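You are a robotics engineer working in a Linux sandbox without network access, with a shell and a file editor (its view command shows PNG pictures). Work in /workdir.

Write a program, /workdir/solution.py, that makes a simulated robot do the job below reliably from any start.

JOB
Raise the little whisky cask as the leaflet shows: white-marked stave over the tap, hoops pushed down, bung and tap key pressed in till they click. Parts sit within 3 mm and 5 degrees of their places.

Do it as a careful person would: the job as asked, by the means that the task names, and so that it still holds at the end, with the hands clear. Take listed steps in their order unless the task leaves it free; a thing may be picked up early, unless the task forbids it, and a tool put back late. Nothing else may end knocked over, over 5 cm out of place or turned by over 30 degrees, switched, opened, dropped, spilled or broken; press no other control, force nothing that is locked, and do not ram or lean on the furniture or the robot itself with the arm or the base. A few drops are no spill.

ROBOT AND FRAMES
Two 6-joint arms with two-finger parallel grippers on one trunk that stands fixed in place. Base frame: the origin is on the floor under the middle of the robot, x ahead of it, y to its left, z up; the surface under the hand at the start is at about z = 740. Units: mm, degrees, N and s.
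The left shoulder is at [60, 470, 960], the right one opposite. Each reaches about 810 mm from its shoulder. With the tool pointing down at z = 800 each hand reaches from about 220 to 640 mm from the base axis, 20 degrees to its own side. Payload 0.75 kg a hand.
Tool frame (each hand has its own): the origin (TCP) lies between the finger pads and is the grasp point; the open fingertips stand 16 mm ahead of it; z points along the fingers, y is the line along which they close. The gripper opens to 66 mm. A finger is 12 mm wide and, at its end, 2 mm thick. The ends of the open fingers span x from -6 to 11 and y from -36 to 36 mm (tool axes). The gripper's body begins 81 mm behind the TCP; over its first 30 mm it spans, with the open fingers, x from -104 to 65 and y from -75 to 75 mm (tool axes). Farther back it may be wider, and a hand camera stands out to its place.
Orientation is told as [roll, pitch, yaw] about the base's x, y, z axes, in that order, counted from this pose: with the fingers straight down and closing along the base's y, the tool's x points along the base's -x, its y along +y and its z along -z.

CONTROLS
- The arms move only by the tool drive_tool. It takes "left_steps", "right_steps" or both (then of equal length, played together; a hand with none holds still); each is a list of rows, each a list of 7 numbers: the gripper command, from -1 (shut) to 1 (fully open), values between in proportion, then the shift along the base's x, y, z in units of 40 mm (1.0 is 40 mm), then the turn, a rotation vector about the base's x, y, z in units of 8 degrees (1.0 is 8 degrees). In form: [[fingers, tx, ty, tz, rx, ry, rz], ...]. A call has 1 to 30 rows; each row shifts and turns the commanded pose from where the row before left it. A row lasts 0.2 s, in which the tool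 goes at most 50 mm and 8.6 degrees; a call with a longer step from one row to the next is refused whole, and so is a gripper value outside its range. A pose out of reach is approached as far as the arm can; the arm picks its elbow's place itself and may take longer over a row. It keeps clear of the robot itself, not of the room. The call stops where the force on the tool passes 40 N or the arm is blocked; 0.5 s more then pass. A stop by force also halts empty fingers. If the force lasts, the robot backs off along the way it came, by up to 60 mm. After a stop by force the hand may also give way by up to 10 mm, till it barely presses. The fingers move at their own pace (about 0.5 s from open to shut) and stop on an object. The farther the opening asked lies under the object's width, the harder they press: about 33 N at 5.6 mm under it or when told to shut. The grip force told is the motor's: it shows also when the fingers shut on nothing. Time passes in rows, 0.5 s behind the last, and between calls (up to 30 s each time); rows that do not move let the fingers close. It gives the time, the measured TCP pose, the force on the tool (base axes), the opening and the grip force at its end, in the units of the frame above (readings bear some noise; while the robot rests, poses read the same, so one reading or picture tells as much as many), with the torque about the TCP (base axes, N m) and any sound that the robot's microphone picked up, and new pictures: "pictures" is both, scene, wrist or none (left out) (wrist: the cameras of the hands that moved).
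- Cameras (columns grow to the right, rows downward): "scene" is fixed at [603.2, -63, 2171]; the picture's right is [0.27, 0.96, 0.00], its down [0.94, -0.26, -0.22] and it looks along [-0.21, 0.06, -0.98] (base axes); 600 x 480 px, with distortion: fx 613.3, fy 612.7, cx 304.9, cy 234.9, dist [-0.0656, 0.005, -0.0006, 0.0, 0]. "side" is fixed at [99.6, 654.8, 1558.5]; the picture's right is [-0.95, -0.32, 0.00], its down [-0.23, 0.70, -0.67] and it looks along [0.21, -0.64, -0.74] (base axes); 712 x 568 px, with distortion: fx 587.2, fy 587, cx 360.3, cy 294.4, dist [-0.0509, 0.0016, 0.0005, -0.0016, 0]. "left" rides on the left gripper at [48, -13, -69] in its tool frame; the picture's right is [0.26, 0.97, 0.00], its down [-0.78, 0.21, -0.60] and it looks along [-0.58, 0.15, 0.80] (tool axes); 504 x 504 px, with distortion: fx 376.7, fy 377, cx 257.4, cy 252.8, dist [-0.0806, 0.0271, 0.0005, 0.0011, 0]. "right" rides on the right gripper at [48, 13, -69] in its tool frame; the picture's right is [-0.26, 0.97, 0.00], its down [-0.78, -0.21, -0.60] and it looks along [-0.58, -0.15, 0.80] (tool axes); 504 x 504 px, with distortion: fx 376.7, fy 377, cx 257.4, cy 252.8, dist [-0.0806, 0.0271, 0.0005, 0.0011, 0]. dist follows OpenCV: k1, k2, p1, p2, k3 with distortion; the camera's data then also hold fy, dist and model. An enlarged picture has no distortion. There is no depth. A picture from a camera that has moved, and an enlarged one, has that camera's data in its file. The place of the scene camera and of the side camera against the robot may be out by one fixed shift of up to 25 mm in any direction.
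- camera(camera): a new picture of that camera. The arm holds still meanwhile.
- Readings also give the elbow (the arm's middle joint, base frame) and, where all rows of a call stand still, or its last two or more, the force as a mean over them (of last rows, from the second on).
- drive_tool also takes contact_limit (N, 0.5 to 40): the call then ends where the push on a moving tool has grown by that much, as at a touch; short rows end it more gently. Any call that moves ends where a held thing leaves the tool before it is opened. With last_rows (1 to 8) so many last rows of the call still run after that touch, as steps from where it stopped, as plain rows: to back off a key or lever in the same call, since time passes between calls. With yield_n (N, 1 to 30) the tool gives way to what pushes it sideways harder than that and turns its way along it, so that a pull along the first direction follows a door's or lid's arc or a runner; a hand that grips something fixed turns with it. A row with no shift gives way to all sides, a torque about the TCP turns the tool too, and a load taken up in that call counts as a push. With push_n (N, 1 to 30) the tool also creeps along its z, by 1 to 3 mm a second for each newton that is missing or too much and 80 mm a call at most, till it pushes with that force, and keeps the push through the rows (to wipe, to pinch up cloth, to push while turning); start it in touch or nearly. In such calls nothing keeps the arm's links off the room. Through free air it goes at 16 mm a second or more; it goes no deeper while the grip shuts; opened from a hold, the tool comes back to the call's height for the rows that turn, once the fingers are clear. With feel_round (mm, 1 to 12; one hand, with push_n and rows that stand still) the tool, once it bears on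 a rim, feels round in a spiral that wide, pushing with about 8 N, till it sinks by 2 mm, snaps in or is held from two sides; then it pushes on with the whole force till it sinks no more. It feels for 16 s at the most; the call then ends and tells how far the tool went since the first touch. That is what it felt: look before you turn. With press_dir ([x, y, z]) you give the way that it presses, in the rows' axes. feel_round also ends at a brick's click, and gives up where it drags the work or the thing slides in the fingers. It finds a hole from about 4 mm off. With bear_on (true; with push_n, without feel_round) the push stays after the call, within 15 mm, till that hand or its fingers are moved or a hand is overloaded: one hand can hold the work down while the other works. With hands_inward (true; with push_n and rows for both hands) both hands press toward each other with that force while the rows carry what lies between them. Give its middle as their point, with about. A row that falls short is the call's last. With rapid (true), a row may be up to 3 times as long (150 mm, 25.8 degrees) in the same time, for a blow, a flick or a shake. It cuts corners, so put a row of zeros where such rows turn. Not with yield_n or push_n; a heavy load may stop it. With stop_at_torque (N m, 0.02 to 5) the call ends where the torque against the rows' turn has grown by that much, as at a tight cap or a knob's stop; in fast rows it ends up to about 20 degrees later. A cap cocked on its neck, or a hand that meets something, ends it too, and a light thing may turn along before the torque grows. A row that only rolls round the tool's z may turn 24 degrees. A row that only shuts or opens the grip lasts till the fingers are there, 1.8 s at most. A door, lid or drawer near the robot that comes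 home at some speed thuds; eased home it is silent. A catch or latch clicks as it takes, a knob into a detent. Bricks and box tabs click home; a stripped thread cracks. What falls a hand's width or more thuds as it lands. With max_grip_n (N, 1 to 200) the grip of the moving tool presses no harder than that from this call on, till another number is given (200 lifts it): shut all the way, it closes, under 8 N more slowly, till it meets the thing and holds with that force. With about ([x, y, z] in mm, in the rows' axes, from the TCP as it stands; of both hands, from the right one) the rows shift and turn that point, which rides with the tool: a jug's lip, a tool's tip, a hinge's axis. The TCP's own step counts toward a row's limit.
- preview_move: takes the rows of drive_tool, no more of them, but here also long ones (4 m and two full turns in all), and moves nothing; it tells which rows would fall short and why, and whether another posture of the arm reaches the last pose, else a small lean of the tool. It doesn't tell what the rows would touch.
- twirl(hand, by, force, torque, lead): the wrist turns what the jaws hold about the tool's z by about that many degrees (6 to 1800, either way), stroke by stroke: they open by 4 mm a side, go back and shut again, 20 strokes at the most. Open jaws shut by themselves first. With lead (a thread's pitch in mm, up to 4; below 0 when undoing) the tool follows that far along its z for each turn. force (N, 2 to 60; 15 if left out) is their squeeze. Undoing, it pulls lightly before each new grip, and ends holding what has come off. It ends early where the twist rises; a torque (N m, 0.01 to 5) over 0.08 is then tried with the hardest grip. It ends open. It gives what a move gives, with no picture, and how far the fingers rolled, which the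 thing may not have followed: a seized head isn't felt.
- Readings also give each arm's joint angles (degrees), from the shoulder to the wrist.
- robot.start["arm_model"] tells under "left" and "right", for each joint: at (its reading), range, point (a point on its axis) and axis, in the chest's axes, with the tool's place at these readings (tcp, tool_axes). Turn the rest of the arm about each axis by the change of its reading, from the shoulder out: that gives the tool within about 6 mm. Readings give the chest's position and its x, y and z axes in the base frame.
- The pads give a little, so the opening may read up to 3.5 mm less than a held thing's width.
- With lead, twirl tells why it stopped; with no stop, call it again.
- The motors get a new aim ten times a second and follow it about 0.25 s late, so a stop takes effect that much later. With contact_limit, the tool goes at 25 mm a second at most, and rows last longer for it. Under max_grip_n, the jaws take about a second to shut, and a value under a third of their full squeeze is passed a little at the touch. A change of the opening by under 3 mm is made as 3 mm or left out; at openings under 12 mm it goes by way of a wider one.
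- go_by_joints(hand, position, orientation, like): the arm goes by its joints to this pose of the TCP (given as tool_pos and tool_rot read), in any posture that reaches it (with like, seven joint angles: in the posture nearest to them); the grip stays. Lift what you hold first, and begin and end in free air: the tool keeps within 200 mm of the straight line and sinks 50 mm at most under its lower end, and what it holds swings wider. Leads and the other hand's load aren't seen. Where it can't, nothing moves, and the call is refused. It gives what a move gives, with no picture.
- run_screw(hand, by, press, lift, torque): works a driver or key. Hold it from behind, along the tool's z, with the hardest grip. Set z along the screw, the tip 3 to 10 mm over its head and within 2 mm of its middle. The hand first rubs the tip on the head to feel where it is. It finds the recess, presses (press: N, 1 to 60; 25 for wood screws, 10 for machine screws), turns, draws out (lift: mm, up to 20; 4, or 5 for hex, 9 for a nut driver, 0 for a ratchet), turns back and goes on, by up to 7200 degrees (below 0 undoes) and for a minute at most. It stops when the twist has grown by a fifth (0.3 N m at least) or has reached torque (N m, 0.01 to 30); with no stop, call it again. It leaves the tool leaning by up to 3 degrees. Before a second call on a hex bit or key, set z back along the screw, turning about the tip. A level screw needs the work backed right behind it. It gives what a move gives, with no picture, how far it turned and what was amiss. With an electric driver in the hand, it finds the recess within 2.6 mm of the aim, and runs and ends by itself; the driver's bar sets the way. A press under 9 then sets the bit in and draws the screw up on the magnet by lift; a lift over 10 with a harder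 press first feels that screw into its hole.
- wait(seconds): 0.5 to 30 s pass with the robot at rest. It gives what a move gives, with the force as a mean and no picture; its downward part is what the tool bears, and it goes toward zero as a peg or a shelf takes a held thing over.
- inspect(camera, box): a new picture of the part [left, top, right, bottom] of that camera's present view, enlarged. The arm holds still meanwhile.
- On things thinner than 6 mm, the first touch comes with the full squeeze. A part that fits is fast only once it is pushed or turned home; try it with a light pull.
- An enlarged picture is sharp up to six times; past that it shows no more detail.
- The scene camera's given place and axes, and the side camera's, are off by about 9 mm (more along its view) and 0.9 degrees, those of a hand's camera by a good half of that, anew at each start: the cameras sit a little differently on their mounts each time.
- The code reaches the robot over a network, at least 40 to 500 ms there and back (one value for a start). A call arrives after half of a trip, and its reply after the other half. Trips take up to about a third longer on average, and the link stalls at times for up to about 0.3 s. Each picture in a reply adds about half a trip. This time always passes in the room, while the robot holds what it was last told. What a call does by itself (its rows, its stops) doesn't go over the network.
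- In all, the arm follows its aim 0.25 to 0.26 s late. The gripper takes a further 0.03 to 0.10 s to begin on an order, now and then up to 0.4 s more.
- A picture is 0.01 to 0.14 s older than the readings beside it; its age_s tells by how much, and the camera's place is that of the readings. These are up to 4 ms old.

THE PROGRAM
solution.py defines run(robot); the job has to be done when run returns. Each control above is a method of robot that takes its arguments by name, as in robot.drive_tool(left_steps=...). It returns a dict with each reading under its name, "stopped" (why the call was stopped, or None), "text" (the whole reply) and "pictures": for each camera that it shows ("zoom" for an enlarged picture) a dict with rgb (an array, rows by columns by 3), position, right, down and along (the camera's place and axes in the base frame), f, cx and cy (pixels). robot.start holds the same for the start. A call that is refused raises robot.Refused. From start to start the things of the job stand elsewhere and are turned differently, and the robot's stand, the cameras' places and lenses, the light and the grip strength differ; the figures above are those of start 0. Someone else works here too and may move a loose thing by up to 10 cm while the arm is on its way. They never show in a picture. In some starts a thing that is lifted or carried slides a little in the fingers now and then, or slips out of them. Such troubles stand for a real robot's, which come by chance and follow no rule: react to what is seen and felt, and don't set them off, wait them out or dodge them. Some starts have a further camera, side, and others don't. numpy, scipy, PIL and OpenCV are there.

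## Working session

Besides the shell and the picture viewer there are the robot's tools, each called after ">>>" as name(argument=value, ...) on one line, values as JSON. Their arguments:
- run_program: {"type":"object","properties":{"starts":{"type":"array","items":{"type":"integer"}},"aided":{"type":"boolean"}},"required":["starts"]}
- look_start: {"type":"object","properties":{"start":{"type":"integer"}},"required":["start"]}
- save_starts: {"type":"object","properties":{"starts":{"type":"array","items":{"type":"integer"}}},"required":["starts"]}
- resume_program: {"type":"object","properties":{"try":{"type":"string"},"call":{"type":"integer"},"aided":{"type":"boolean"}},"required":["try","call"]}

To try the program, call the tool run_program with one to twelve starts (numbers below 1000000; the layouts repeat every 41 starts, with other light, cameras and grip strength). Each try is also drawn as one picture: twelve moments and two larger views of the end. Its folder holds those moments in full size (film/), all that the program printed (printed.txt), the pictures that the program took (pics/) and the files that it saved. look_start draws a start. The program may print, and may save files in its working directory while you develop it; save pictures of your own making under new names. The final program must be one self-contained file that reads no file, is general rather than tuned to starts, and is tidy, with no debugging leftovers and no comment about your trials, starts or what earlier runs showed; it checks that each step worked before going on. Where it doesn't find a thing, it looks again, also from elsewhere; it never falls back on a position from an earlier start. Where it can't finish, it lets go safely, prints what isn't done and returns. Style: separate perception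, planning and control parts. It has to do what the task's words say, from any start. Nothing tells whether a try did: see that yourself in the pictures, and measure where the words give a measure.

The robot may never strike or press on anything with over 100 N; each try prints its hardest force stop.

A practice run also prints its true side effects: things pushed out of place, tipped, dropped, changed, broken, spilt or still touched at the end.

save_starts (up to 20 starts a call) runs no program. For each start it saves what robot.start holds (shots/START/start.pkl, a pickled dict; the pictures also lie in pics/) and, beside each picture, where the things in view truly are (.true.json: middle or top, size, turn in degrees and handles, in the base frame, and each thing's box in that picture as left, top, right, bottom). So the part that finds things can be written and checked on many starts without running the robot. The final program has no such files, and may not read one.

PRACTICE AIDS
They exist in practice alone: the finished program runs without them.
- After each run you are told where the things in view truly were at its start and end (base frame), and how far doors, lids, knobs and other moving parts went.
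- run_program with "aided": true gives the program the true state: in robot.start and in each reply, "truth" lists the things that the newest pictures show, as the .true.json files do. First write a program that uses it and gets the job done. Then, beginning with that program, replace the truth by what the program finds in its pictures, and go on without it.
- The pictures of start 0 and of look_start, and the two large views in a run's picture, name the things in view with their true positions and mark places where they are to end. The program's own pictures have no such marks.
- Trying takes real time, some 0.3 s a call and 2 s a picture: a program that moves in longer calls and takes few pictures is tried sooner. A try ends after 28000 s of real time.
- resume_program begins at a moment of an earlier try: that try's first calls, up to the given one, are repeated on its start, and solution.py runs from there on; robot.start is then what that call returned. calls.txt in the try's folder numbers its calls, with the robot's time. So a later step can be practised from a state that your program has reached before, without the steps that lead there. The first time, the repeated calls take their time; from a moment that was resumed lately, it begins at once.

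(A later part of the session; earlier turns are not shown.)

>>> run_program(starts=[99,85,93,64,66,80,60,56,54,55,57,59])

```text
start 99: the program ran to its end; ended at 1785 s after 891 calls; force stops 0; side effects: none; picture: runs/026_start99/film.png
truly, at the start (base frame, mm): marked tap stave middle [361.0, 180.0, 815.0], turned 0.0 degrees; oak stave middle [425.0, 365.0, 815.0], turned 0.0 degrees; oak stave middle [425.0, 328.0, 815.0], turned 0.0 degrees; oak stave middle [425.0, 291.0, 815.0], turned 0.0 degrees; oak stave middle [425.0, 254.0, 815.0], turned 0.0 degrees; oak stave middle [425.0, 217.0, 815.0], turned 0.0 degrees; oak stave middle [425.0, 180.0, 815.0], turned 0.0 degrees; oak stave middle [361.0, 365.0, 815.0], turned 0.0 degrees; oak stave middle [361.0, 328.0, 815.0], turned 0.0 degrees; oak stave middle [361.0, 291.0, 815.0], turned 0.0 degrees; oak stave middle [361.0, 254.0, 815.0], turned 0.0 degrees; oak stave middle [361.0, 217.0, 815.0], turned 0.0 degrees; large hoop middle [266.0, -144.0, 747.0], turned 101.0 degrees; medium hoop middle [441.0, -145.0, 747.0], turned 177.0 degrees; small hoop middle [224.0, 362.0, 747.0], turned 87.0 degrees; cask lid middle [250.0, 188.0, 757.0], turned 91.0 degrees
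truly, at the end (base frame, mm): marked tap stave middle [294.0, 45.0, 872.0], turned -90.0 degrees; oak stave middle [302.0, 73.0, 872.0], turned -120.0 degrees; oak stave middle [323.0, 93.0, 872.0], turned -150.0 degrees; oak stave middle [405.0, 45.0, 872.0], turned 90.0 degrees; oak stave middle [398.0, 73.0, 872.0], turned 120.0 degrees; oak stave middle [378.0, 93.0, 872.0], turned 150.0 degrees; oak stave middle [350.0, 100.0, 872.0], turned -180.0 degrees; oak stave middle [398.0, 17.0, 872.0], turned 60.0 degrees; oak stave middle [302.0, 17.0, 872.0], turned -60.0 degrees; oak stave middle [378.0, -3.0, 872.0], turned 30.0 degrees; oak stave middle [350.0, -11.0, 872.0], turned 0.0 degrees; oak stave middle [322.0, -3.0, 872.0], turned -30.0 degrees; large hoop middle [350.0, 45.0, 844.0], turned 102.0 degrees; medium hoop middle [350.0, 45.0, 884.0], turned 153.0 degrees; small hoop middle [350.0, 45.0, 923.0], turned 169.0 degrees; cask lid middle [351.0, 46.0, 951.0], turned -150.0 degrees
Trying again: the large hoop is no longer where it was
calls 891 sim 1784.9 real 1822

start 85: the program ran to its end; ended at 1831 s after 844 calls; force stops 0; side effects: none; picture: runs/026_start85/film.png
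truly, at the start (base frame, mm): marked tap stave middle [411.0, 280.0, 815.0], turned 0.0 degrees; oak stave middle [475.0, 465.0, 815.0], turned 0.0 degrees; oak stave middle [475.0, 428.0, 815.0], turned 0.0 degrees; oak stave middle [475.0, 391.0, 815.0], turned 0.0 degrees; oak stave middle [475.0, 354.0, 815.0], turned 0.0 degrees; oak stave middle [475.0, 317.0, 815.0], turned 0.0 degrees; oak stave middle [475.0, 280.0, 815.0], turned 0.0 degrees; oak stave middle [411.0, 465.0, 815.0], turned 0.0 degrees; oak stave middle [411.0, 428.0, 815.0], turned 0.0 degrees; oak stave middle [411.0, 391.0, 815.0], turned 0.0 degrees; oak stave middle [411.0, 354.0, 815.0], turned 0.0 degrees; oak stave middle [411.0, 317.0, 815.0], turned 0.0 degrees; large hoop middle [347.0, -19.0, 747.0], turned -94.0 degrees; medium hoop middle [550.0, -62.0, 747.0], turned 115.0 degrees; small hoop middle [301.0, 430.0, 747.0], turned 91.0 degrees; cask lid middle [288.0, 293.0, 757.0], turned 83.0 degrees
truly, at the end (base frame, mm): marked tap stave middle [345.0, 145.0, 872.0], turned -90.0 degrees; oak stave middle [372.0, 193.0, 872.0], turned -150.0 degrees; oak stave middle [401.0, 201.0, 872.0], turned 179.0 degrees; oak stave middle [448.0, 173.0, 872.0], turned 120.0 degrees; oak stave middle [448.0, 117.0, 872.0], turned 60.0 degrees; oak stave middle [428.0, 97.0, 872.0], turned 30.0 degrees; oak stave middle [428.0, 193.0, 872.0], turned 150.0 degrees; oak stave middle [352.0, 173.0, 872.0], turned -120.0 degrees; oak stave middle [455.0, 146.0, 872.0], turned 90.0 degrees; oak stave middle [400.0, 90.0, 872.0], turned 0.0 degrees; oak stave middle [372.0, 97.0, 872.0], turned -30.0 degrees; oak stave middle [352.0, 117.0, 872.0], turned -60.0 degrees; large hoop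 middle [400.0, 145.0, 844.0], turned 128.0 degrees; medium hoop middle [400.0, 145.0, 882.0], turned 151.0 degrees; small hoop middle [400.0, 145.0, 924.0], turned 116.0 degrees; cask lid middle [401.0, 145.0, 951.0], turned 126.0 degrees
Trying again: stopped in row 7 (right hand): the held thing left the tool; the commanded pose is now the measured one
calls 844 sim 1831.1 real 1885

start 93: the program ran to its end; ended at 1743 s after 757 calls; force stops 0; side effects: none; picture: runs/026_start93/film.png
truly, at the start (base frame, mm): marked tap stave middle [411.0, 230.0, 815.0], turned 0.0 degrees; oak stave middle [475.0, 415.0, 815.0], turned 0.0 degrees; oak stave middle [475.0, 378.0, 815.0], turned 0.0 degrees; oak stave middle [475.0, 341.0, 815.0], turned 0.0 degrees; oak stave middle [475.0, 304.0, 815.0], turned 0.0 degrees; oak stave middle [475.0, 267.0, 815.0], turned 0.0 degrees; oak stave middle [475.0, 230.0, 815.0], turned 0.0 degrees; oak stave middle [411.0, 415.0, 815.0], turned 0.0 degrees; oak stave middle [411.0, 378.0, 815.0], turned 0.0 degrees; oak stave middle [411.0, 341.0, 815.0], turned 0.0 degrees; oak stave middle [411.0, 304.0, 815.0], turned 0.0 degrees; oak stave middle [411.0, 267.0, 815.0], turned 0.0 degrees; large hoop middle [346.0, -79.0, 747.0], turned 102.0 degrees; medium hoop middle [532.0, -85.0, 747.0], turned 145.0 degrees; small hoop middle [295.0, 405.0, 747.0], turned 89.0 degrees; cask lid middle [280.0, 242.0, 757.0], turned 98.0 degrees
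truly, at the end (base frame, mm): marked tap stave middle [345.0, 95.0, 872.0], turned -90.0 degrees; oak stave middle [352.0, 123.0, 872.0], turned -120.0 degrees; oak stave middle [400.0, 150.0, 872.0], turned -180.0 degrees; oak stave middle [448.0, 67.0, 872.0], turned 60.0 degrees; oak stave middle [456.0, 95.0, 872.0], turned 90.0 degrees; oak stave middle [448.0, 123.0, 872.0], turned 120.0 degrees; oak stave middle [427.0, 143.0, 872.0], turned 151.0 degrees; oak stave middle [372.0, 143.0, 872.0], turned -150.0 degrees; oak stave middle [428.0, 47.0, 872.0], turned 30.0 degrees; oak stave middle [352.0, 67.0, 872.0], turned -60.0 degrees; oak stave middle [372.0, 47.0, 872.0], turned -30.0 degrees; oak stave middle [400.0, 39.0, 872.0], turned 0.0 degrees; large hoop middle [400.0, 95.0, 844.0], turned 172.0 degrees; medium hoop middle [400.0, 95.0, 882.0], turned -174.0 degrees; small hoop middle [400.0, 95.0, 924.0], turned -46.0 degrees; cask lid middle [400.0, 96.0, 951.0], turned -141.0 degrees
calls 757 sim 1742.6 real 1807

start 64: the program ran to its end; ended at 1913 s after 938 calls; force stops 0; side effects: none; picture: runs/026_start64/film.png
truly, at the start (base frame, mm): marked tap stave middle [411.0, 230.0, 815.0], turned 0.0 degrees; oak stave middle [475.0, 415.0, 815.0], turned 0.0 degrees; oak stave middle [475.0, 378.0, 815.0], turned 0.0 degrees; oak stave middle [475.0, 341.0, 815.0], turned 0.0 degrees; oak stave middle [475.0, 304.0, 815.0], turned 0.0 degrees; oak stave middle [475.0, 267.0, 815.0], turned 0.0 degrees; oak stave middle [475.0, 230.0, 815.0], turned 0.0 degrees; oak stave middle [411.0, 415.0, 815.0], turned 0.0 degrees; oak stave middle [411.0, 378.0, 815.0], turned 0.0 degrees; oak stave middle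 [411.0, 341.0, 815.0], turned 0.0 degrees; oak stave middle [411.0, 304.0, 815.0], turned 0.0 degrees; oak stave middle [411.0, 267.0, 815.0], turned 0.0 degrees; large hoop middle [319.0, -106.0, 747.0], turned 102.0 degrees; medium hoop middle [501.0, -73.0, 747.0], turned 180.0 degrees; small hoop middle [299.0, 394.0, 747.0], turned 77.0 degrees; cask lid middle [280.0, 241.0, 757.0], turned 94.0 degrees
truly, at the end (base frame, mm): marked tap stave middle [345.0, 95.0, 872.0], turned -90.0 degrees; oak stave middle [372.0, 143.0, 872.0], turned -150.0 degrees; oak stave middle [400.0, 150.0, 872.0], turned 180.0 degrees; oak stave middle [448.0, 67.0, 872.0], turned 60.0 degrees; oak stave middle [455.0, 94.0, 872.0], turned 90.0 degrees; oak stave middle [448.0, 123.0, 872.0], turned 120.0 degrees; oak stave middle [428.0, 143.0, 872.0], turned 150.0 degrees; oak stave middle [352.0, 123.0, 872.0], turned -120.0 degrees; oak stave middle [400.0, 39.0, 872.0], turned 0.0 degrees; oak stave middle [352.0, 67.0, 872.0], turned -60.0 degrees; oak stave middle [372.0, 47.0, 872.0], turned -30.0 degrees; oak stave middle [428.0, 47.0, 872.0], turned 30.0 degrees; large hoop middle [400.0, 95.0, 842.0], turned -154.0 degrees; medium hoop middle [400.0, 95.0, 882.0], turned 174.0 degrees; small hoop middle [400.0, 95.0, 923.0], turned 173.0 degrees; cask lid middle [400.0, 95.0, 951.0], turned -87.0 degrees
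calls 938 sim 1913.1 real 2083

start 66: the program ran to its end; ended at 1591 s after 831 calls; force stops 0; side effects: none; picture: runs/026_start66/film.png
truly, at the start (base frame, mm): marked tap stave middle [411.0, 130.0, 815.0], turned 0.0 degrees; oak stave middle [475.0, 315.0, 815.0], turned 0.0 degrees; oak stave middle [475.0, 278.0, 815.0], turned 0.0 degrees; oak stave middle [475.0, 241.0, 815.0], turned 0.0 degrees; oak stave middle [475.0, 204.0, 815.0], turned 0.0 degrees; oak stave middle [475.0, 167.0, 815.0], turned 0.0 degrees; oak stave middle [475.0, 130.0, 815.0], turned 0.0 degrees; oak stave middle [411.0, 315.0, 815.0], turned 0.0 degrees; oak stave middle [411.0, 278.0, 815.0], turned 0.0 degrees; oak stave middle [411.0, 241.0, 815.0], turned 0.0 degrees; oak stave middle [411.0, 204.0, 815.0], turned 0.0 degrees; oak stave middle [411.0, 167.0, 815.0], turned 0.0 degrees; large hoop middle [297.0, -176.0, 747.0], turned 84.0 degrees; medium hoop middle [467.0, -194.0, 747.0], turned 92.0 degrees; small hoop middle [272.0, 288.0, 747.0], turned 88.0 degrees; cask lid middle [292.0, 133.0, 757.0], turned 90.0 degrees
truly, at the end (base frame, mm): marked tap stave middle [345.0, -5.0, 872.0], turned -90.0 degrees; oak stave middle [352.0, -33.0, 872.0], turned -60.0 degrees; oak stave middle [372.0, 43.0, 872.0], turned -150.0 degrees; oak stave middle [448.0, 22.0, 872.0], turned 120.0 degrees; oak stave middle [428.0, 43.0, 872.0], turned 150.0 degrees; oak stave middle [400.0, 50.0, 872.0], turned 180.0 degrees; oak stave middle [352.0, 23.0, 872.0], turned -120.0 degrees; oak stave middle [429.0, -53.0, 872.0], turned 31.0 degrees; oak stave middle [448.0, -33.0, 872.0], turned 60.0 degrees; oak stave middle [400.0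, -60.0, 872.0], turned 0.0 degrees; oak stave middle [373.0, -53.0, 872.0], turned -30.0 degrees; oak stave middle [456.0, -5.0, 872.0], turned 90.0 degrees; large hoop middle [400.0, -5.0, 844.0], turned 4.0 degrees; medium hoop middle [400.0, -5.0, 884.0], turned 123.0 degrees; small hoop middle [400.0, -5.0, 922.0], turned -75.0 degrees; cask lid middle [400.0, -4.0, 951.0], turned 6.0 degrees
calls 831 sim 1591.2 real 1608

start 80: the program ran to its end; ended at 1703 s after 900 calls; force stops 0; side effects: none; picture: runs/026_start80/film.png
truly, at the start (base frame, mm): marked tap stave middle [511.0, 231.0, 815.0], turned 0.0 degrees; oak stave middle [575.0, 416.0, 815.0], turned 0.0 degrees; oak stave middle [575.0, 379.0, 815.0], turned 0.0 degrees; oak stave middle [575.0, 342.0, 815.0], turned 0.0 degrees; oak stave middle [575.0, 305.0, 815.0], turned 0.0 degrees; oak stave middle [575.0, 268.0, 815.0], turned 0.0 degrees; oak stave middle [575.0, 231.0, 815.0], turned 0.0 degrees; oak stave middle [511.0, 416.0, 815.0], turned 0.0 degrees; oak stave middle [511.0, 379.0, 815.0], turned 0.0 degrees; oak stave middle [511.0, 342.0, 815.0], turned 0.0 degrees; oak stave middle [511.0, 305.0, 815.0], turned 0.0 degrees; oak stave middle [511.0, 268.0, 815.0], turned 0.0 degrees; large hoop middle [405.0, -70.0, 747.0], turned 90.0 degrees; medium hoop middle [668.0, -136.0, 747.0], turned -153.0 degrees; small hoop middle [398.0, 388.0, 747.0], turned 92.0 degrees; cask lid middle [402.0, 242.0, 757.0], turned 96.0 degrees
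truly, at the end (base frame, mm): marked tap stave middle [445.0, 96.0, 872.0], turned -90.0 degrees; oak stave middle [453.0, 123.0, 872.0], turned -120.0 degrees; oak stave middle [501.0, 151.0, 872.0], turned 180.0 degrees; oak stave middle [548.0, 123.0, 872.0], turned 120.0 degrees; oak stave middle [500.0, 40.0, 872.0], turned 0.0 degrees; oak stave middle [473.0, 47.0, 872.0], turned -30.0 degrees; oak stave middle [452.0, 68.0, 872.0], turned -60.0 degrees; oak stave middle [473.0, 143.0, 872.0], turned -150.0 degrees; oak stave middle [528.0, 143.0, 872.0], turned 150.0 degrees; oak stave middle [548.0, 67.0, 872.0], turned 60.0 degrees; oak stave middle [556.0, 95.0, 872.0], turned 90.0 degrees; oak stave middle [528.0, 48.0, 872.0], turned 30.0 degrees; large hoop middle [500.0, 95.0, 843.0], turned 71.0 degrees; medium hoop middle [500.0, 95.0, 882.0], turned -130.0 degrees; small hoop middle [500.0, 95.0, 923.0], turned -101.0 degrees; cask lid middle [500.0, 95.0, 951.0], turned -104.0 degrees
calls 900 sim 1703.0 real 1834

start 60: the program ran to its end; ended at 1518 s after 823 calls; force stops 0; side effects: none; picture: runs/026_start60/film.png
truly, at the start (base frame, mm): marked tap stave middle [411.0, 180.0, 815.0], turned 0.0 degrees; oak stave middle [475.0, 365.0, 815.0], turned 0.0 degrees; oak stave middle [475.0, 328.0, 815.0], turned 0.0 degrees; oak stave middle [475.0, 291.0, 815.0], turned 0.0 degrees; oak stave middle [475.0, 254.0, 815.0], turned 0.0 degrees; oak stave middle [475.0, 217.0, 815.0], turned 0.0 degrees; oak stave middle [475.0, 180.0, 815.0], turned 0.0 degrees; oak stave middle [411.0, 365.0, 815.0], turned 0.0 degrees; oak stave middle [411.0, 328.0, 815.0], turned 0.0 degrees; oak stave middle [411.0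, 291.0, 815.0], turned 0.0 degrees; oak stave middle [411.0, 254.0, 815.0], turned 0.0 degrees; oak stave middle [411.0, 217.0, 815.0], turned 0.0 degrees; large hoop middle [290.0, -131.0, 747.0], turned 92.0 degrees; medium hoop middle [450.0, -144.0, 747.0], turned -89.0 degrees; small hoop middle [296.0, 348.0, 747.0], turned 106.0 degrees; cask lid middle [292.0, 183.0, 757.0], turned 90.0 degrees
truly, at the end (base frame, mm): marked tap stave middle [345.0, 45.0, 872.0], turned -90.0 degrees; oak stave middle [352.0, 73.0, 872.0], turned -120.0 degrees; oak stave middle [373.0, 93.0, 872.0], turned -150.0 degrees; oak stave middle [456.0, 45.0, 872.0], turned 90.0 degrees; oak stave middle [448.0, 73.0, 872.0], turned 120.0 degrees; oak stave middle [428.0, 93.0, 872.0], turned 150.0 degrees; oak stave middle [400.0, 100.0, 872.0], turned 180.0 degrees; oak stave middle [449.0, 17.0, 872.0], turned 60.0 degrees; oak stave middle [428.0, -3.0, 872.0], turned 30.0 degrees; oak stave middle [400.0, -11.0, 872.0], turned 0.0 degrees; oak stave middle [373.0, -3.0, 872.0], turned -30.0 degrees; oak stave middle [352.0, 17.0, 872.0], turned -60.0 degrees; large hoop middle [401.0, 45.0, 844.0], turned 146.0 degrees; medium hoop middle [400.0, 45.0, 882.0], turned -26.0 degrees; small hoop middle [400.0, 45.0, 922.0], turned -89.0 degrees; cask lid middle [401.0, 45.0, 951.0], turned -2.0 degrees
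calls 823 sim 1517.6 real 1578

start 56: the program ran to its end; ended at 1871 s after 853 calls; force stops 0; side effects: none; picture: runs/026_start56/film.png
truly, at the start (base frame, mm): marked tap stave middle [461.0, 181.0, 815.0], turned 0.0 degrees; oak stave middle [525.0, 366.0, 815.0], turned 0.0 degrees; oak stave middle [525.0, 329.0, 815.0], turned 0.0 degrees; oak stave middle [525.0, 292.0, 815.0], turned 0.0 degrees; oak stave middle [525.0, 255.0, 815.0], turned 0.0 degrees; oak stave middle [525.0, 218.0, 815.0], turned 0.0 degrees; oak stave middle [525.0, 181.0, 815.0], turned 0.0 degrees; oak stave middle [461.0, 366.0, 815.0], turned 0.0 degrees; oak stave middle [461.0, 329.0, 815.0], turned 0.0 degrees; oak stave middle [461.0, 292.0, 815.0], turned 0.0 degrees; oak stave middle [461.0, 255.0, 815.0], turned 0.0 degrees; oak stave middle [461.0, 218.0, 815.0], turned 0.0 degrees; large hoop middle [355.0, -120.0, 747.0], turned 90.0 degrees; medium hoop middle [539.0, -151.0, 747.0], turned 163.0 degrees; small hoop middle [349.0, 336.0, 747.0], turned 86.0 degrees; cask lid middle [363.0, 192.0, 757.0], turned 84.0 degrees
truly, at the end (base frame, mm): marked tap stave middle [395.0, 46.0, 872.0], turned -90.0 degrees; oak stave middle [402.0, 73.0, 872.0], turned -120.0 degrees; oak stave middle [498.0, 73.0, 872.0], turned 120.0 degrees; oak stave middle [478.0, 93.0, 872.0], turned 150.0 degrees; oak stave middle [450.0, 101.0, 872.0], turned 180.0 degrees; oak stave middle [422.0, 93.0, 872.0], turned -150.0 degrees; oak stave middle [402.0, 18.0, 872.0], turned -60.0 degrees; oak stave middle [422.0, -2.0, 872.0], turned -30.0 degrees; oak stave middle [498.0, 17.0, 872.0], turned 60.0 degrees; oak stave middle [478.0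, -3.0, 872.0], turned 30.0 degrees; oak stave middle [450.0, -10.0, 872.0], turned 0.0 degrees; oak stave middle [506.0, 45.0, 872.0], turned 90.0 degrees; large hoop middle [450.0, 45.0, 844.0], turned 47.0 degrees; medium hoop middle [450.0, 45.0, 884.0], turned 174.0 degrees; small hoop middle [450.0, 45.0, 922.0], turned -99.0 degrees; cask lid middle [450.0, 46.0, 951.0], turned 119.0 degrees
calls 853 sim 1870.4 real 1945

start 54: the program ran to its end; ended at 1123 s after 559 calls; force stops 0; side effects: none; picture: runs/026_start54/film.png
truly, at the start (base frame, mm): marked tap stave middle [511.0, 231.0, 815.0], turned 0.0 degrees; oak stave middle [575.0, 416.0, 815.0], turned 0.0 degrees; oak stave middle [575.0, 379.0, 815.0], turned 0.0 degrees; oak stave middle [575.0, 342.0, 815.0], turned 0.0 degrees; oak stave middle [575.0, 305.0, 815.0], turned 0.0 degrees; oak stave middle [575.0, 268.0, 815.0], turned 0.0 degrees; oak stave middle [575.0, 231.0, 815.0], turned 0.0 degrees; oak stave middle [511.0, 416.0, 815.0], turned 0.0 degrees; oak stave middle [511.0, 379.0, 815.0], turned 0.0 degrees; oak stave middle [511.0, 342.0, 815.0], turned 0.0 degrees; oak stave middle [511.0, 305.0, 815.0], turned 0.0 degrees; oak stave middle [511.0, 268.0, 815.0], turned 0.0 degrees; large hoop middle [383.0, -77.0, 747.0], turned 88.0 degrees; medium hoop middle [628.0, -108.0, 747.0], turned 154.0 degrees; small hoop middle [393.0, 391.0, 747.0], turned 84.0 degrees; cask lid middle [385.0, 240.0, 757.0], turned 85.0 degrees
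truly, at the end (base frame, mm): marked tap stave middle [444.0, 94.0, 872.0], turned -90.0 degrees; oak stave middle [451.0, 122.0, 872.0], turned -120.0 degrees; oak stave middle [500.0, 151.0, 872.0], turned 180.0 degrees; oak stave middle [500.0, 40.0, 872.0], turned 0.0 degrees; oak stave middle [625.0, 141.0, 744.0], turned -171.0 degrees; oak stave middle [473.0, 47.0, 872.0], turned -30.0 degrees; oak stave middle [452.0, 67.0, 872.0], turned -60.0 degrees; oak stave middle [472.0, 143.0, 872.0], turned -150.0 degrees; oak stave middle [563.0, 204.0, 764.0], turned -160.0 degrees; oak stave middle [528.0, 46.0, 872.0], turned 29.0 degrees; oak stave middle [548.0, 66.0, 872.0], turned 59.0 degrees; oak stave middle [528.0, 143.0, 872.0], turned 150.0 degrees; large hoop middle [383.0, -77.0, 747.0], turned 88.0 degrees; medium hoop middle [628.0, -108.0, 747.0], turned 154.0 degrees; small hoop middle [393.0, 391.0, 747.0], turned 84.0 degrees; cask lid middle [385.0, 240.0, 757.0], turned 85.0 degrees
in new
    r = old(self, *a, **k)
  File "solution.py", line 1315, in at_rest
    if thing.on_table:
       ^^^^^^^^^^^^^^
  File "solution.py", line 573, in on_table
    return self.centre[2] < 45
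           ^^^^^^^^^^^
  File "solution.py", line 569, in centre
    return self.pose(self.shape.skin.mean(0))
           ~~~~~~~~~^^^^^^^^^^^^^^^^^^^^^^^^^
TypeError: 'NoneType' object is not callable

calls 559 sim 1122.5 real 954

start 55: the program ran to its end; ended at 1585 s after 848 calls; force stops 0; side effects: none; picture: runs/026_start55/film.png
truly, at the start (base frame, mm): marked tap stave middle [461.0, 230.0, 815.0], turned 0.0 degrees; oak stave middle [525.0, 415.0, 815.0], turned 0.0 degrees; oak stave middle [525.0, 378.0, 815.0], turned 0.0 degrees; oak stave middle [525.0, 341.0, 815.0], turned 0.0 degrees; oak stave middle [525.0, 304.0, 815.0], turned 0.0 degrees; oak stave middle [525.0, 267.0, 815.0], turned 0.0 degrees; oak stave middle [525.0, 230.0, 815.0], turned 0.0 degrees; oak stave middle [461.0, 415.0, 815.0], turned 0.0 degrees; oak stave middle [461.0, 378.0, 815.0], turned 0.0 degrees; oak stave middle [461.0, 341.0, 815.0], turned 0.0 degrees; oak stave middle [461.0, 304.0, 815.0], turned 0.0 degrees; oak stave middle [461.0, 267.0, 815.0], turned 0.0 degrees; large hoop middle [361.0, -71.0, 747.0], turned 95.0 degrees; medium hoop middle [579.0, -107.0, 747.0], turned 178.0 degrees; small hoop middle [339.0, 389.0, 747.0], turned -69.0 degrees; cask lid middle [353.0, 239.0, 757.0], turned 88.0 degrees
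truly, at the end (base frame, mm): marked tap stave middle [395.0, 95.0, 872.0], turned -90.0 degrees; oak stave middle [402.0, 123.0, 872.0], turned -120.0 degrees; oak stave middle [450.0, 150.0, 872.0], turned 180.0 degrees; oak stave middle [498.0, 123.0, 872.0], turned 120.0 degrees; oak stave middle [505.0, 95.0, 872.0], turned 90.0 degrees; oak stave middle [402.0, 67.0, 872.0], turned -60.0 degrees; oak stave middle [478.0, 143.0, 872.0], turned 150.0 degrees; oak stave middle [423.0, 143.0, 872.0], turned -150.0 degrees; oak stave middle [422.0, 47.0, 872.0], turned -30.0 degrees; oak stave middle [450.0, 40.0, 872.0], turned 0.0 degrees; oak stave middle [498.0, 67.0, 872.0], turned 60.0 degrees; oak stave middle [478.0, 47.0, 872.0], turned 30.0 degrees; large hoop middle [450.0, 95.0, 843.0], turned 52.0 degrees; medium hoop middle [450.0, 95.0, 883.0], turned -151.0 degrees; small hoop middle [450.0, 95.0, 921.0], turned 54.0 degrees; cask lid middle [450.0, 95.0, 951.0], turned -148.0 degrees
Trying again: the medium hoop is no longer where it was
calls 848 sim 1584.9 real 1668

start 57: the program ran to its end; ended at 1646 s after 788 calls; force stops 0; side effects: none; picture: runs/026_start57/film.png
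truly, at the start (base frame, mm): marked tap stave middle [461.0, 231.0, 815.0], turned 0.0 degrees; oak stave middle [525.0, 416.0, 815.0], turned 0.0 degrees; oak stave middle [525.0, 379.0, 815.0], turned 0.0 degrees; oak stave middle [525.0, 342.0, 815.0], turned 0.0 degrees; oak stave middle [525.0, 305.0, 815.0], turned 0.0 degrees; oak stave middle [525.0, 268.0, 815.0], turned 0.0 degrees; oak stave middle [525.0, 231.0, 815.0], turned 0.0 degrees; oak stave middle [461.0, 416.0, 815.0], turned 0.0 degrees; oak stave middle [461.0, 379.0, 815.0], turned 0.0 degrees; oak stave middle [461.0, 342.0, 815.0], turned 0.0 degrees; oak stave middle [461.0, 305.0, 815.0], turned 0.0 degrees; oak stave middle [461.0, 268.0, 815.0], turned 0.0 degrees; large hoop middle [343.0, -66.0, 747.0], turned 92.0 degrees; medium hoop middle [655.0, -125.0, 747.0], turned 180.0 degrees; small hoop middle [331.0, 408.0, 747.0], turned 86.0 degrees; cask lid middle [342.0, 233.0, 757.0], turned 90.0 degrees
truly, at the end (base frame, mm): marked tap stave middle [395.0, 96.0, 872.0], turned -90.0 degrees; oak stave middle [402.0, 123.0, 872.0], turned -120.0 degrees; oak stave middle [450.0, 150.0, 872.0], turned -180.0 degrees; oak stave middle [422.0, 47.0, 872.0], turned -30.0 degrees; oak stave middle [505.0, 96.0, 872.0], turned 90.0 degrees; oak stave middle [498.0, 123.0, 872.0], turned 120.0 degrees; oak stave middle [478.0, 143.0, 872.0], turned 150.0 degrees; oak stave middle [422.0, 143.0, 872.0], turned -150.0 degrees; oak stave middle [402.0, 68.0, 872.0], turned -60.0 degrees; oak stave middle [498.0, 68.0, 872.0], turned 60.0 degrees; oak stave middle [478.0, 47.0, 872.0], turned 30.0 degrees; oak stave middle [450.0, 40.0, 872.0], turned 0.0 degrees; large hoop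 middle [450.0, 95.0, 844.0], turned 41.0 degrees; medium hoop middle [450.0, 95.0, 883.0], turned -154.0 degrees; small hoop middle [450.0, 95.0, 922.0], turned -102.0 degrees; cask lid middle [450.0, 96.0, 951.0], turned -110.0 degrees
calls 788 sim 1646.0 real 1771

start 59: the program ran to its end; ended at 1619 s after 775 calls; force stops 0; side effects: none; picture: runs/026_start59/film.png
truly, at the start (base frame, mm): marked tap stave middle [411.0, 231.0, 815.0], turned 0.0 degrees; oak stave middle [475.0, 416.0, 815.0], turned 0.0 degrees; oak stave middle [475.0, 379.0, 815.0], turned 0.0 degrees; oak stave middle [475.0, 342.0, 815.0], turned 0.0 degrees; oak stave middle [475.0, 305.0, 815.0], turned 0.0 degrees; oak stave middle [475.0, 268.0, 815.0], turned 0.0 degrees; oak stave middle [475.0, 231.0, 815.0], turned 0.0 degrees; oak stave middle [411.0, 416.0, 815.0], turned 0.0 degrees; oak stave middle [411.0, 379.0, 815.0], turned 0.0 degrees; oak stave middle [411.0, 342.0, 815.0], turned 0.0 degrees; oak stave middle [411.0, 305.0, 815.0], turned 0.0 degrees; oak stave middle [411.0, 268.0, 815.0], turned 0.0 degrees; large hoop middle [292.0, -95.0, 747.0], turned 100.0 degrees; medium hoop middle [515.0, -79.0, 747.0], turned 106.0 degrees; small hoop middle [306.0, 388.0, 747.0], turned 95.0 degrees; cask lid middle [289.0, 234.0, 757.0], turned 91.0 degrees
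truly, at the end (base frame, mm): marked tap stave middle [344.0, 95.0, 872.0], turned -90.0 degrees; oak stave middle [352.0, 123.0, 872.0], turned -120.0 degrees; oak stave middle [400.0, 150.0, 872.0], turned 180.0 degrees; oak stave middle [448.0, 67.0, 872.0], turned 60.0 degrees; oak stave middle [455.0, 95.0, 872.0], turned 90.0 degrees; oak stave middle [448.0, 123.0, 872.0], turned 120.0 degrees; oak stave middle [428.0, 143.0, 872.0], turned 150.0 degrees; oak stave middle [373.0, 143.0, 872.0], turned -150.0 degrees; oak stave middle [428.0, 47.0, 872.0], turned 30.0 degrees; oak stave middle [352.0, 67.0, 872.0], turned -60.0 degrees; oak stave middle [373.0, 47.0, 872.0], turned -30.0 degrees; oak stave middle [400.0, 40.0, 872.0], turned 0.0 degrees; large hoop middle [400.0, 95.0, 844.0], turned 10.0 degrees; medium hoop middle [400.0, 95.0, 883.0], turned 108.0 degrees; small hoop middle [400.0, 95.0, 922.0], turned -161.0 degrees; cask lid middle [400.0, 95.0, 951.0], turned 177.0 degrees
calls 775 sim 1618.9 real 1755
```

```bash
cd /workdir && ls && cat tmp/sum.sh && tmp/sum.sh 026
```

```text
__pycache__
build.sh
old
pics
runs
shots
solution.py
src
start0
tmp
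#!/bin/bash
# sum.sh RUNNO : last home readings, snaps, mishaps
for d in /workdir/runs/$1_start*; do echo -n "$(basename $d) snaps $(grep -c 'click True' $d/log.txt) low $(grep -c 'lowered False' $d/log.txt) mis $(grep -c MISHAP $d/log.txt) "; for t in "large hoop" "medium hoop" "small hoop" "lid" "bung" "tap key"; do grep "at_rest $t" $d/log.txt | tail -1 | sed 's/.*home\[[^,]*,[^,]*, \([^]]*\)\].*/[\1]/; s/, /,/g; s/,-\?0.0\]/]/' | cut -c1-40 | tr '\n' ' '; done; echo; done
026_start54 snaps 0 low 0 mis 1 
026_start55 snaps 2 low 0 mis 1 [0.1,-2.0,-1.3] [-0.0,2.4,-0.7] [-1.0,0.8,0.2] [0.4,-0.4,0.1] [0.3,-1.7,1.2] [0.8,1.2,-0.7,-0.2] 
026_start56 snaps 2 low 0 mis 0 [0.6,-1.4,-0.3] [1.1,-0.9,-1.0] [-0.6,0.4,-0.1] [0.0,0.1,-0.1] [0.2,0.3,1.8] [0.4,-0.3,0.7,0.2] 
026_start57 snaps 2 low 0 mis 0 [1.4,2.1,2.2] [0.1,-0.7,0.8] [-0.4,-0.6,2.4] [0.3,-0.3,-0.0] [0.7,-0.0,-0.3] [0.6,-0.9,-0.9,-0.1] 
026_start59 snaps 2 low 0 mis 0 [1.2,0.2,0.9] [1.0,-1.4,1.2] [-0.9,2.6,2.3] [0.5,-0.4,0.1] [-0.1,-1.0,0.2] [0.6,-1.2,0.0] 
026_start60 snaps 2 low 1 mis 0 [0.9,0.5,1.7] [0.3,0.8,1.6] [-0.5,-1.2,1.7] [-0.0,0.3,0.2] [-0.1,0.7,0.2] [0.6,-0.2,-0.3,0.3] 
026_start64 snaps 2 low 1 mis 0 [-0.8,2.1,-0.6] [0.1,0.5,1.1] [0.3,-1.8,-1.9] [0.4,-0.4,0.1] [-0.1,0.8,0.3] [-0.8,-2.5,-0.8,-0.1] 
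026_start66 snaps 2 low 0 mis 0 [1.2,2.1,-0.1] [0.7,0.2,-0.3] [-0.2,-2.1,-1.5] [0.4,-0.1,-0.2] [-0.6,-0.1,0.1] [0.6,-0.3,-0.2,-0.4] 
026_start80 snaps 4 low 0 mis 0 [0.3,2.5,-1.2] [-0.3,2.4,-0.4] [1.3,-0.5,1.5] [0.6,-0.2,0.2] [0.1,-0.2,0.7] [1.0,2.6,0.0,0.4] 
026_start85 snaps 2 low 0 mis 1 [1.4,-0.0,-1.5] [-0.6,-0.3,-1.3] [1.5,-0.1,-0.5] [0.4,-0.5,0.2] [-0.0,-0.2,0.3] [0.8,-1.0,-0.3,0.2] 
026_start93 snaps 2 low 0 mis 0 [0.9,0.2,1.8] [-0.2,0.5,-0.5] [1.4,1.8,2.2] [0.2,-0.2,0.2] [0.1,-0.1,-0.2] [0.0,1.3,-0.4,0.7] 
026_start99 snaps 2 low 0 mis 1 [0.9,-0.8,-1.9] [1.5,-2.9,0.6] [1.0,-2.5,-1.4] [0.6,-0.3,0.1] [-0.1,-0.0,0.8] [0.1,1.3,-0.0,-0.5] 
```

```bash
cd /workdir && wc src/*.py && cat tmp/lg.sh && ls -d tries/* runs/* 2>/dev/null | tail -30
```

```text
   210    901   7440 src/10_geometry.py
   293   1885  14601 src/20_shapes.py
   184   1090   8759 src/25_world.py
   311   2012  16079 src/30_pictures.py
   115    697   6163 src/35_calibration.py
   234   1653  12975 src/40_things.py
    97    557   4936 src/50_paths.py
   288   2081  15679 src/55_routes.py
   111    816   6384 src/57_views.py
   151    866   7663 src/60_servo.py
   247   1211  11652 src/65_hands.py
   155    898   8453 src/67_lookout.py
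   187    732   8291 src/70_job.py
   123    920   8492 src/dev_trace.py
  2706  16319 137567 total
#!/bin/bash
# lg.sh RUN FROM TO [regex to drop]
grep -v "${4:-look\|travel\|   line\|settle\|pressing}" /workdir/runs/$1/log.txt | awk -v a=$2 -v b=$3 '$1>=a && $1<=b {$2=""; print}' | sed 's/TRUE-seen/T/; s/, /,/g; s/ c 1.00//' | cut -c1-150
runs/023_start37
runs/023_start38
runs/023_start39
runs/023_start43
runs/023_start62
runs/023_start73
runs/024_start40
runs/024_start44
runs/024_start45
runs/024_start46
runs/024_start47
runs/024_start48
runs/024_start49
runs/024_start50
runs/024_start51
runs/024_start52
runs/024_start53
runs/024_start58
runs/026_start54
runs/026_start55
runs/026_start56
runs/026_start57
runs/026_start59
runs/026_start60
runs/026_start64
runs/026_start66
runs/026_start80
runs/026_start85
runs/026_start93
runs/026_start99
```

```bash
cd /workdir
cp -r src old/src_ctx10; ls runs/026_start54; cat runs/026_start54/printed.txt | tail -20; tmp/lg.sh 026_start54 0 2000 | tail -90
```

```text
calls.txt
ck_365_36_1052_522_-39_1055.pkl
ck_461_126_972_286_130_946.pkl
ck_502_541_954_416_-74_897.pkl
film
film.png
hang.txt
log.pkl
log.txt
pics
printed.txt
solution.py
in new
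    r = old(self, *a, **k)
  File "solution.py", line 1315, in at_rest
    if thing.on_table:
       ^^^^^^^^^^^^^^
  File "solution.py", line 573, in on_table
    return self.centre[2] < 45
           ^^^^^^^^^^^
  File "solution.py", line 569, in centre
    return self.pose(self.shape.skin.mean(0))
           ~~~~~~~~~^^^^^^^^^^^^^^^^^^^^^^^^^
TypeError: 'NoneType' object is not callable

calls 559 sim 1122.5 real 954
264  in_fingers 2 sup 0.84 n 50 [-0.8,0.6,-0.1,0.4,0.0,0.0]
269  lowered True [-0.9,-0.5,-0.3,-0.3,0.0,0.1]
273  at_rest stave6>4 1 sup 0.90 n 20 home[-0.3,0.0,-0.0,-0.1,-0.0,-0.2]
273  at_rest stave7>3 1 sup 0.93 n 27 home[-1.3,-0.0,-0.0,0.0,-0.0,0.2]
273  TAKE left stave3>2 grip 20 slant 15 [75.0,172.9,5.0] yaw 0 tilt 0
275  at_rest stave3>2 1 sup 1.00 n 43 [75.0,172.9,5.0] yaw -0 tilt 0
279  shut 7.8
284  in_fingers 2 sup 0.89 n 73 [-0.7,-0.3,-0.5,0.1,0.2,-0.1]
289  lowered True [-0.0,-0.3,-0.4,0.1,-0.1,-0.2]
293  at_rest stave7>3 1 sup 0.93 n 15 home[0.0,0.0,-0.0,-0.1,-0.0,0.1]
293  at_rest stave3>2 1 sup 0.93 n 27 home[0.6,-0.1,0.0,0.1,-0.0,0.0]
293  TAKE left stave1>1 grip 22 slant 10 [75.0,135.9,5.0] yaw 0 tilt 0
295  at_rest stave1>1 1 sup 0.95 n 39 [75.1,135.9,5.0] yaw -0 tilt 0
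303  shut 7.8
308  in_fingers 2 sup 0.82 n 83 [0.9,0.0,0.1,0.2,-0.2,0.1]
314  lowered True [-0.8,-0.3,-0.1,0.1,-0.0,-0.2]
318  at_rest stave0>0 1 sup 0.96 n 23 home[0.2,-0.1,-0.0,0.0,-0.0,-0.3]
318  at_rest stave3>2 1 sup 1.00 n 17 home[0.6,-0.1,0.0,0.3,0.0,0.2]
318  at_rest stave1>1 1 sup 0.90 n 29 home[-0.6,-0.3,-0.0,0.1,-0.0,-0.7]
318  TAKE left stave2>8 grip 31 slant 10 [11.0,172.9,5.0] yaw 0 tilt 0
320  at_rest stave2>8 1 sup 0.90 n 51 [10.9,172.8,5.0] yaw -0 tilt 0
325  shut 7.8
330  in_fingers 2 sup 0.80 n 87 [-0.9,-0.3,0.4,-0.1,0.5,0.2]
335  lowered True [0.1,0.4,0.7,-0.1,-0.0,0.0]
339  at_rest stave2>8 1 sup 0.94 n 35 home[1.1,-0.1,-0.0,-0.0,0.0,-0.1]
339  TAKE left stave8>7 grip 32 slant 15 [11.0,283.9,5.0] yaw 0 tilt 0
341  at_rest stave8>7 1 sup 0.80 n 46 [11.0,283.9,5.0] yaw 0 tilt 0
344  shut 7.8
350  in_fingers 2 sup 0.82 n 80 [0.2,0.2,-1.0,0.1,0.1,0.2]
360  lowered True [0.3,-0.7,-1.3,-0.2,-0.0,-0.1]
364  at_rest stave2>8 1 sup 0.71 n 24 home[-0.2,0.1,-0.0,0.1,-0.0,0.6]
364  at_rest stave5>6 1 sup 0.58 n 31 home[-2.9,-0.0,-0.7,7.6,-0.0,-0.0]
364  at_rest stave8>7 1 sup 0.70 n 27 home[-0.1,-0.1,-0.0,0.0,-0.0,0.8]
364  PUSH_IN hook left az 0 slant 35 r 72.6 z 201.6 depth 19.8
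365  shut 0.0
370  TAKE left stave9>9 grip 28 slant 5 [75.0,283.9,5.0] yaw 0 tilt 0
372  TEXT heard: thud
373  at_rest stave9>9 1 sup 0.96 n 49 [75.0,283.8,5.0] yaw 0 tilt 0
378  shut 7.8
384  in_fingers 2 sup 0.84 n 89 [-0.5,0.3,0.6,0.1,0.1,0.6]
393  lowered True [2.1,-0.2,0.3,-0.0,-0.1,-0.0]
397  at_rest stave2>8 1 sup 0.72 n 18 home[-0.4,-0.6,-0.4,5.2,-0.0,-0.1]
397  at_rest stave9>9 1 sup 0.89 n 37 home[-0.5,-0.3,-0.0,-0.2,-0.0,-0.6]
397  PUSH_IN edge left az 60 slant 15 r 67.0 z 158.2 depth 13.3
398  shut 0.0
403  TAKE left stave10>10 grip 30 slant 10 [11.0,320.9,5.0] yaw 0 tilt 0
406  at_rest stave10>10 1 sup 0.96 n 48 [11.0,320.9,5.0] yaw 0 tilt 0
411  shut 7.8
416  in_fingers 2 sup 0.87 n 90 [0.6,0.7,0.8,0.2,-0.2,-0.1]
421  lowered True [-0.3,-0.1,0.2,0.2,-0.1,0.1]
425  at_rest stave9>9 1 sup 1.00 n 24 home[-0.4,0.0,-0.0,-0.1,-0.0,0.1]
425  at_rest stave10>10 1 sup 0.79 n 42 home[1.1,-0.3,0.0,-0.2,-0.0,-0.1]
425  TAKE left stave11>11 grip 18 slant 20 [75.0,320.9,5.0] yaw 0 tilt 0
428  at_rest stave11>11 1 sup 0.91 n 33 [75.1,320.9,5.0] yaw -0 tilt 0
436  shut 7.8
441  in_fingers 2 sup 0.71 n 72 [-0.6,0.8,0.5,0.3,0.4,-0.0]
447  lowered True [0.3,-1.4,0.3,-0.3,-0.3,0.1]
451  at_rest stave0>0 1 sup 1.00 n 13 home[0.7,-0.1,0.0,0.2,0.0,-0.1]
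451  at_rest stave10>10 1 sup 0.68 n 19 home[0.8,-0.0,-0.0,0.0,0.0,0.4]
451  at_rest stave11>11 1 sup 0.93 n 15 home[0.6,-0.0,-0.0,-0.0,0.0,-0.1]
452  CHECKPOINT before closing the ring
456  at_rest stave0>0 2 sup 0.94 n 31 home[1.3,-0.1,0.0,0.2,0.0,0.3]
456  at_rest stave1>1 2 sup 0.91 n 34 home[-0.2,-0.1,0.0,0.2,-0.0,-0.0]
456  at_rest stave2>8 2 sup 0.77 n 30 home[0.6,0.0,-0.2,-0.1,0.0,-0.4]
456  at_rest stave3>2 2 sup 0.84 n 56 home[0.3,-0.1,-0.1,0.4,-0.0,-1.0]
456  at_rest stave4>5 2 sup 0.82 n 51 home[-1.1,-0.3,0.1,0.1,-0.0,-1.1]
456  at_rest stave5>6 2 sup 0.29 n 41 BAD home[-0.5,0.2,-0.0,-0.6,-0.0,0.0]
456  at_rest stave6>4 2 sup 0.97 n 31 home[-0.2,-0.1,-0.1,0.2,-0.0,-0.5]
456  at_rest stave7>3 2 sup 0.82 n 49 home[0.7,0.0,-0.1,-0.0,-0.0,-0.1]
456  at_rest stave8>7 2 sup 0.38 n 53 BAD home[2.2,-0.7,-0.2,2.8,0.0,-0.5]
456  at_rest stave9>9 2 sup 0.98 n 45 home[-0.4,0.0,-0.2,-0.0,-0.0,-0.2]
456  at_rest stave10>10 2 sup 0.94 n 49 home[1.2,0.0,-0.2,-0.1,0.0,0.1]
456  at_rest stave11>11 2 sup 0.94 n 36 home[1.9,0.0,-0.2,-0.0,0.0,0.2]
460  at_rest stave5>6 2 sup 0.36 n 44 BAD home[-2.9,0.1,0.1,-0.0,-0.0,0.7]
465  at_rest stave5>6 2 sup 0.55 n 73 home[-3.8,0.0,-0.1,0.1,-0.0,-0.3]
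465  SEARCH ['stave5>6']
469  FOUND stave5>6 [135.8,-22.8,4.6] yaw -171 tilt 90
473  at_rest stave8>7 2 sup 0.32 n 71 BAD home[0.9,-0.1,0.0,0.2,-0.0,-0.3]
477  at_rest stave8>7 2 sup 0.36 n 42 BAD home[0.1,0.0,-0.0,-0.1,0.0,-0.1]
477  SEARCH ['stave8>7']
555  MISHAP the stave was not found
559  at_rest stave0>0 2 sup 0.81 n 32 home[1.0,-0.1,0.1,0.1,0.0,-0.3]
559  at_rest stave1>1 2 sup 0.86 n 42 home[0.9,-0.1,-0.1,0.2,-0.0,0.0]
559  at_rest stave2>8 2 sup 1.00 n 45 home[0.2,0.0,-0.2,-0.1,-0.0,-0.0]
559  at_rest stave3>2 2 sup 0.90 n 49 home[0.1,-0.2,-0.1,0.3,-0.0,-0.2]
559  at_rest stave4>5 2 sup 0.96 n 52 home[-0.9,-0.2,-0.1,0.1,-0.0,-1.3]
559  at_rest stave5>6 2 sup 1.00 n 28 c 0.99 [135.6,-23.0,4.5] yaw -171 tilt 90
559  at_rest stave6>4 2 sup 1.00 n 29 home[0.3,-0.1,0.0,0.2,0.0,-0.7]
559  at_rest stave7>3 2 sup 0.95 n 37 home[0.4,0.0,-0.0,-0.1,0.0,0.1]
559  Traceback (most recent call last):
```

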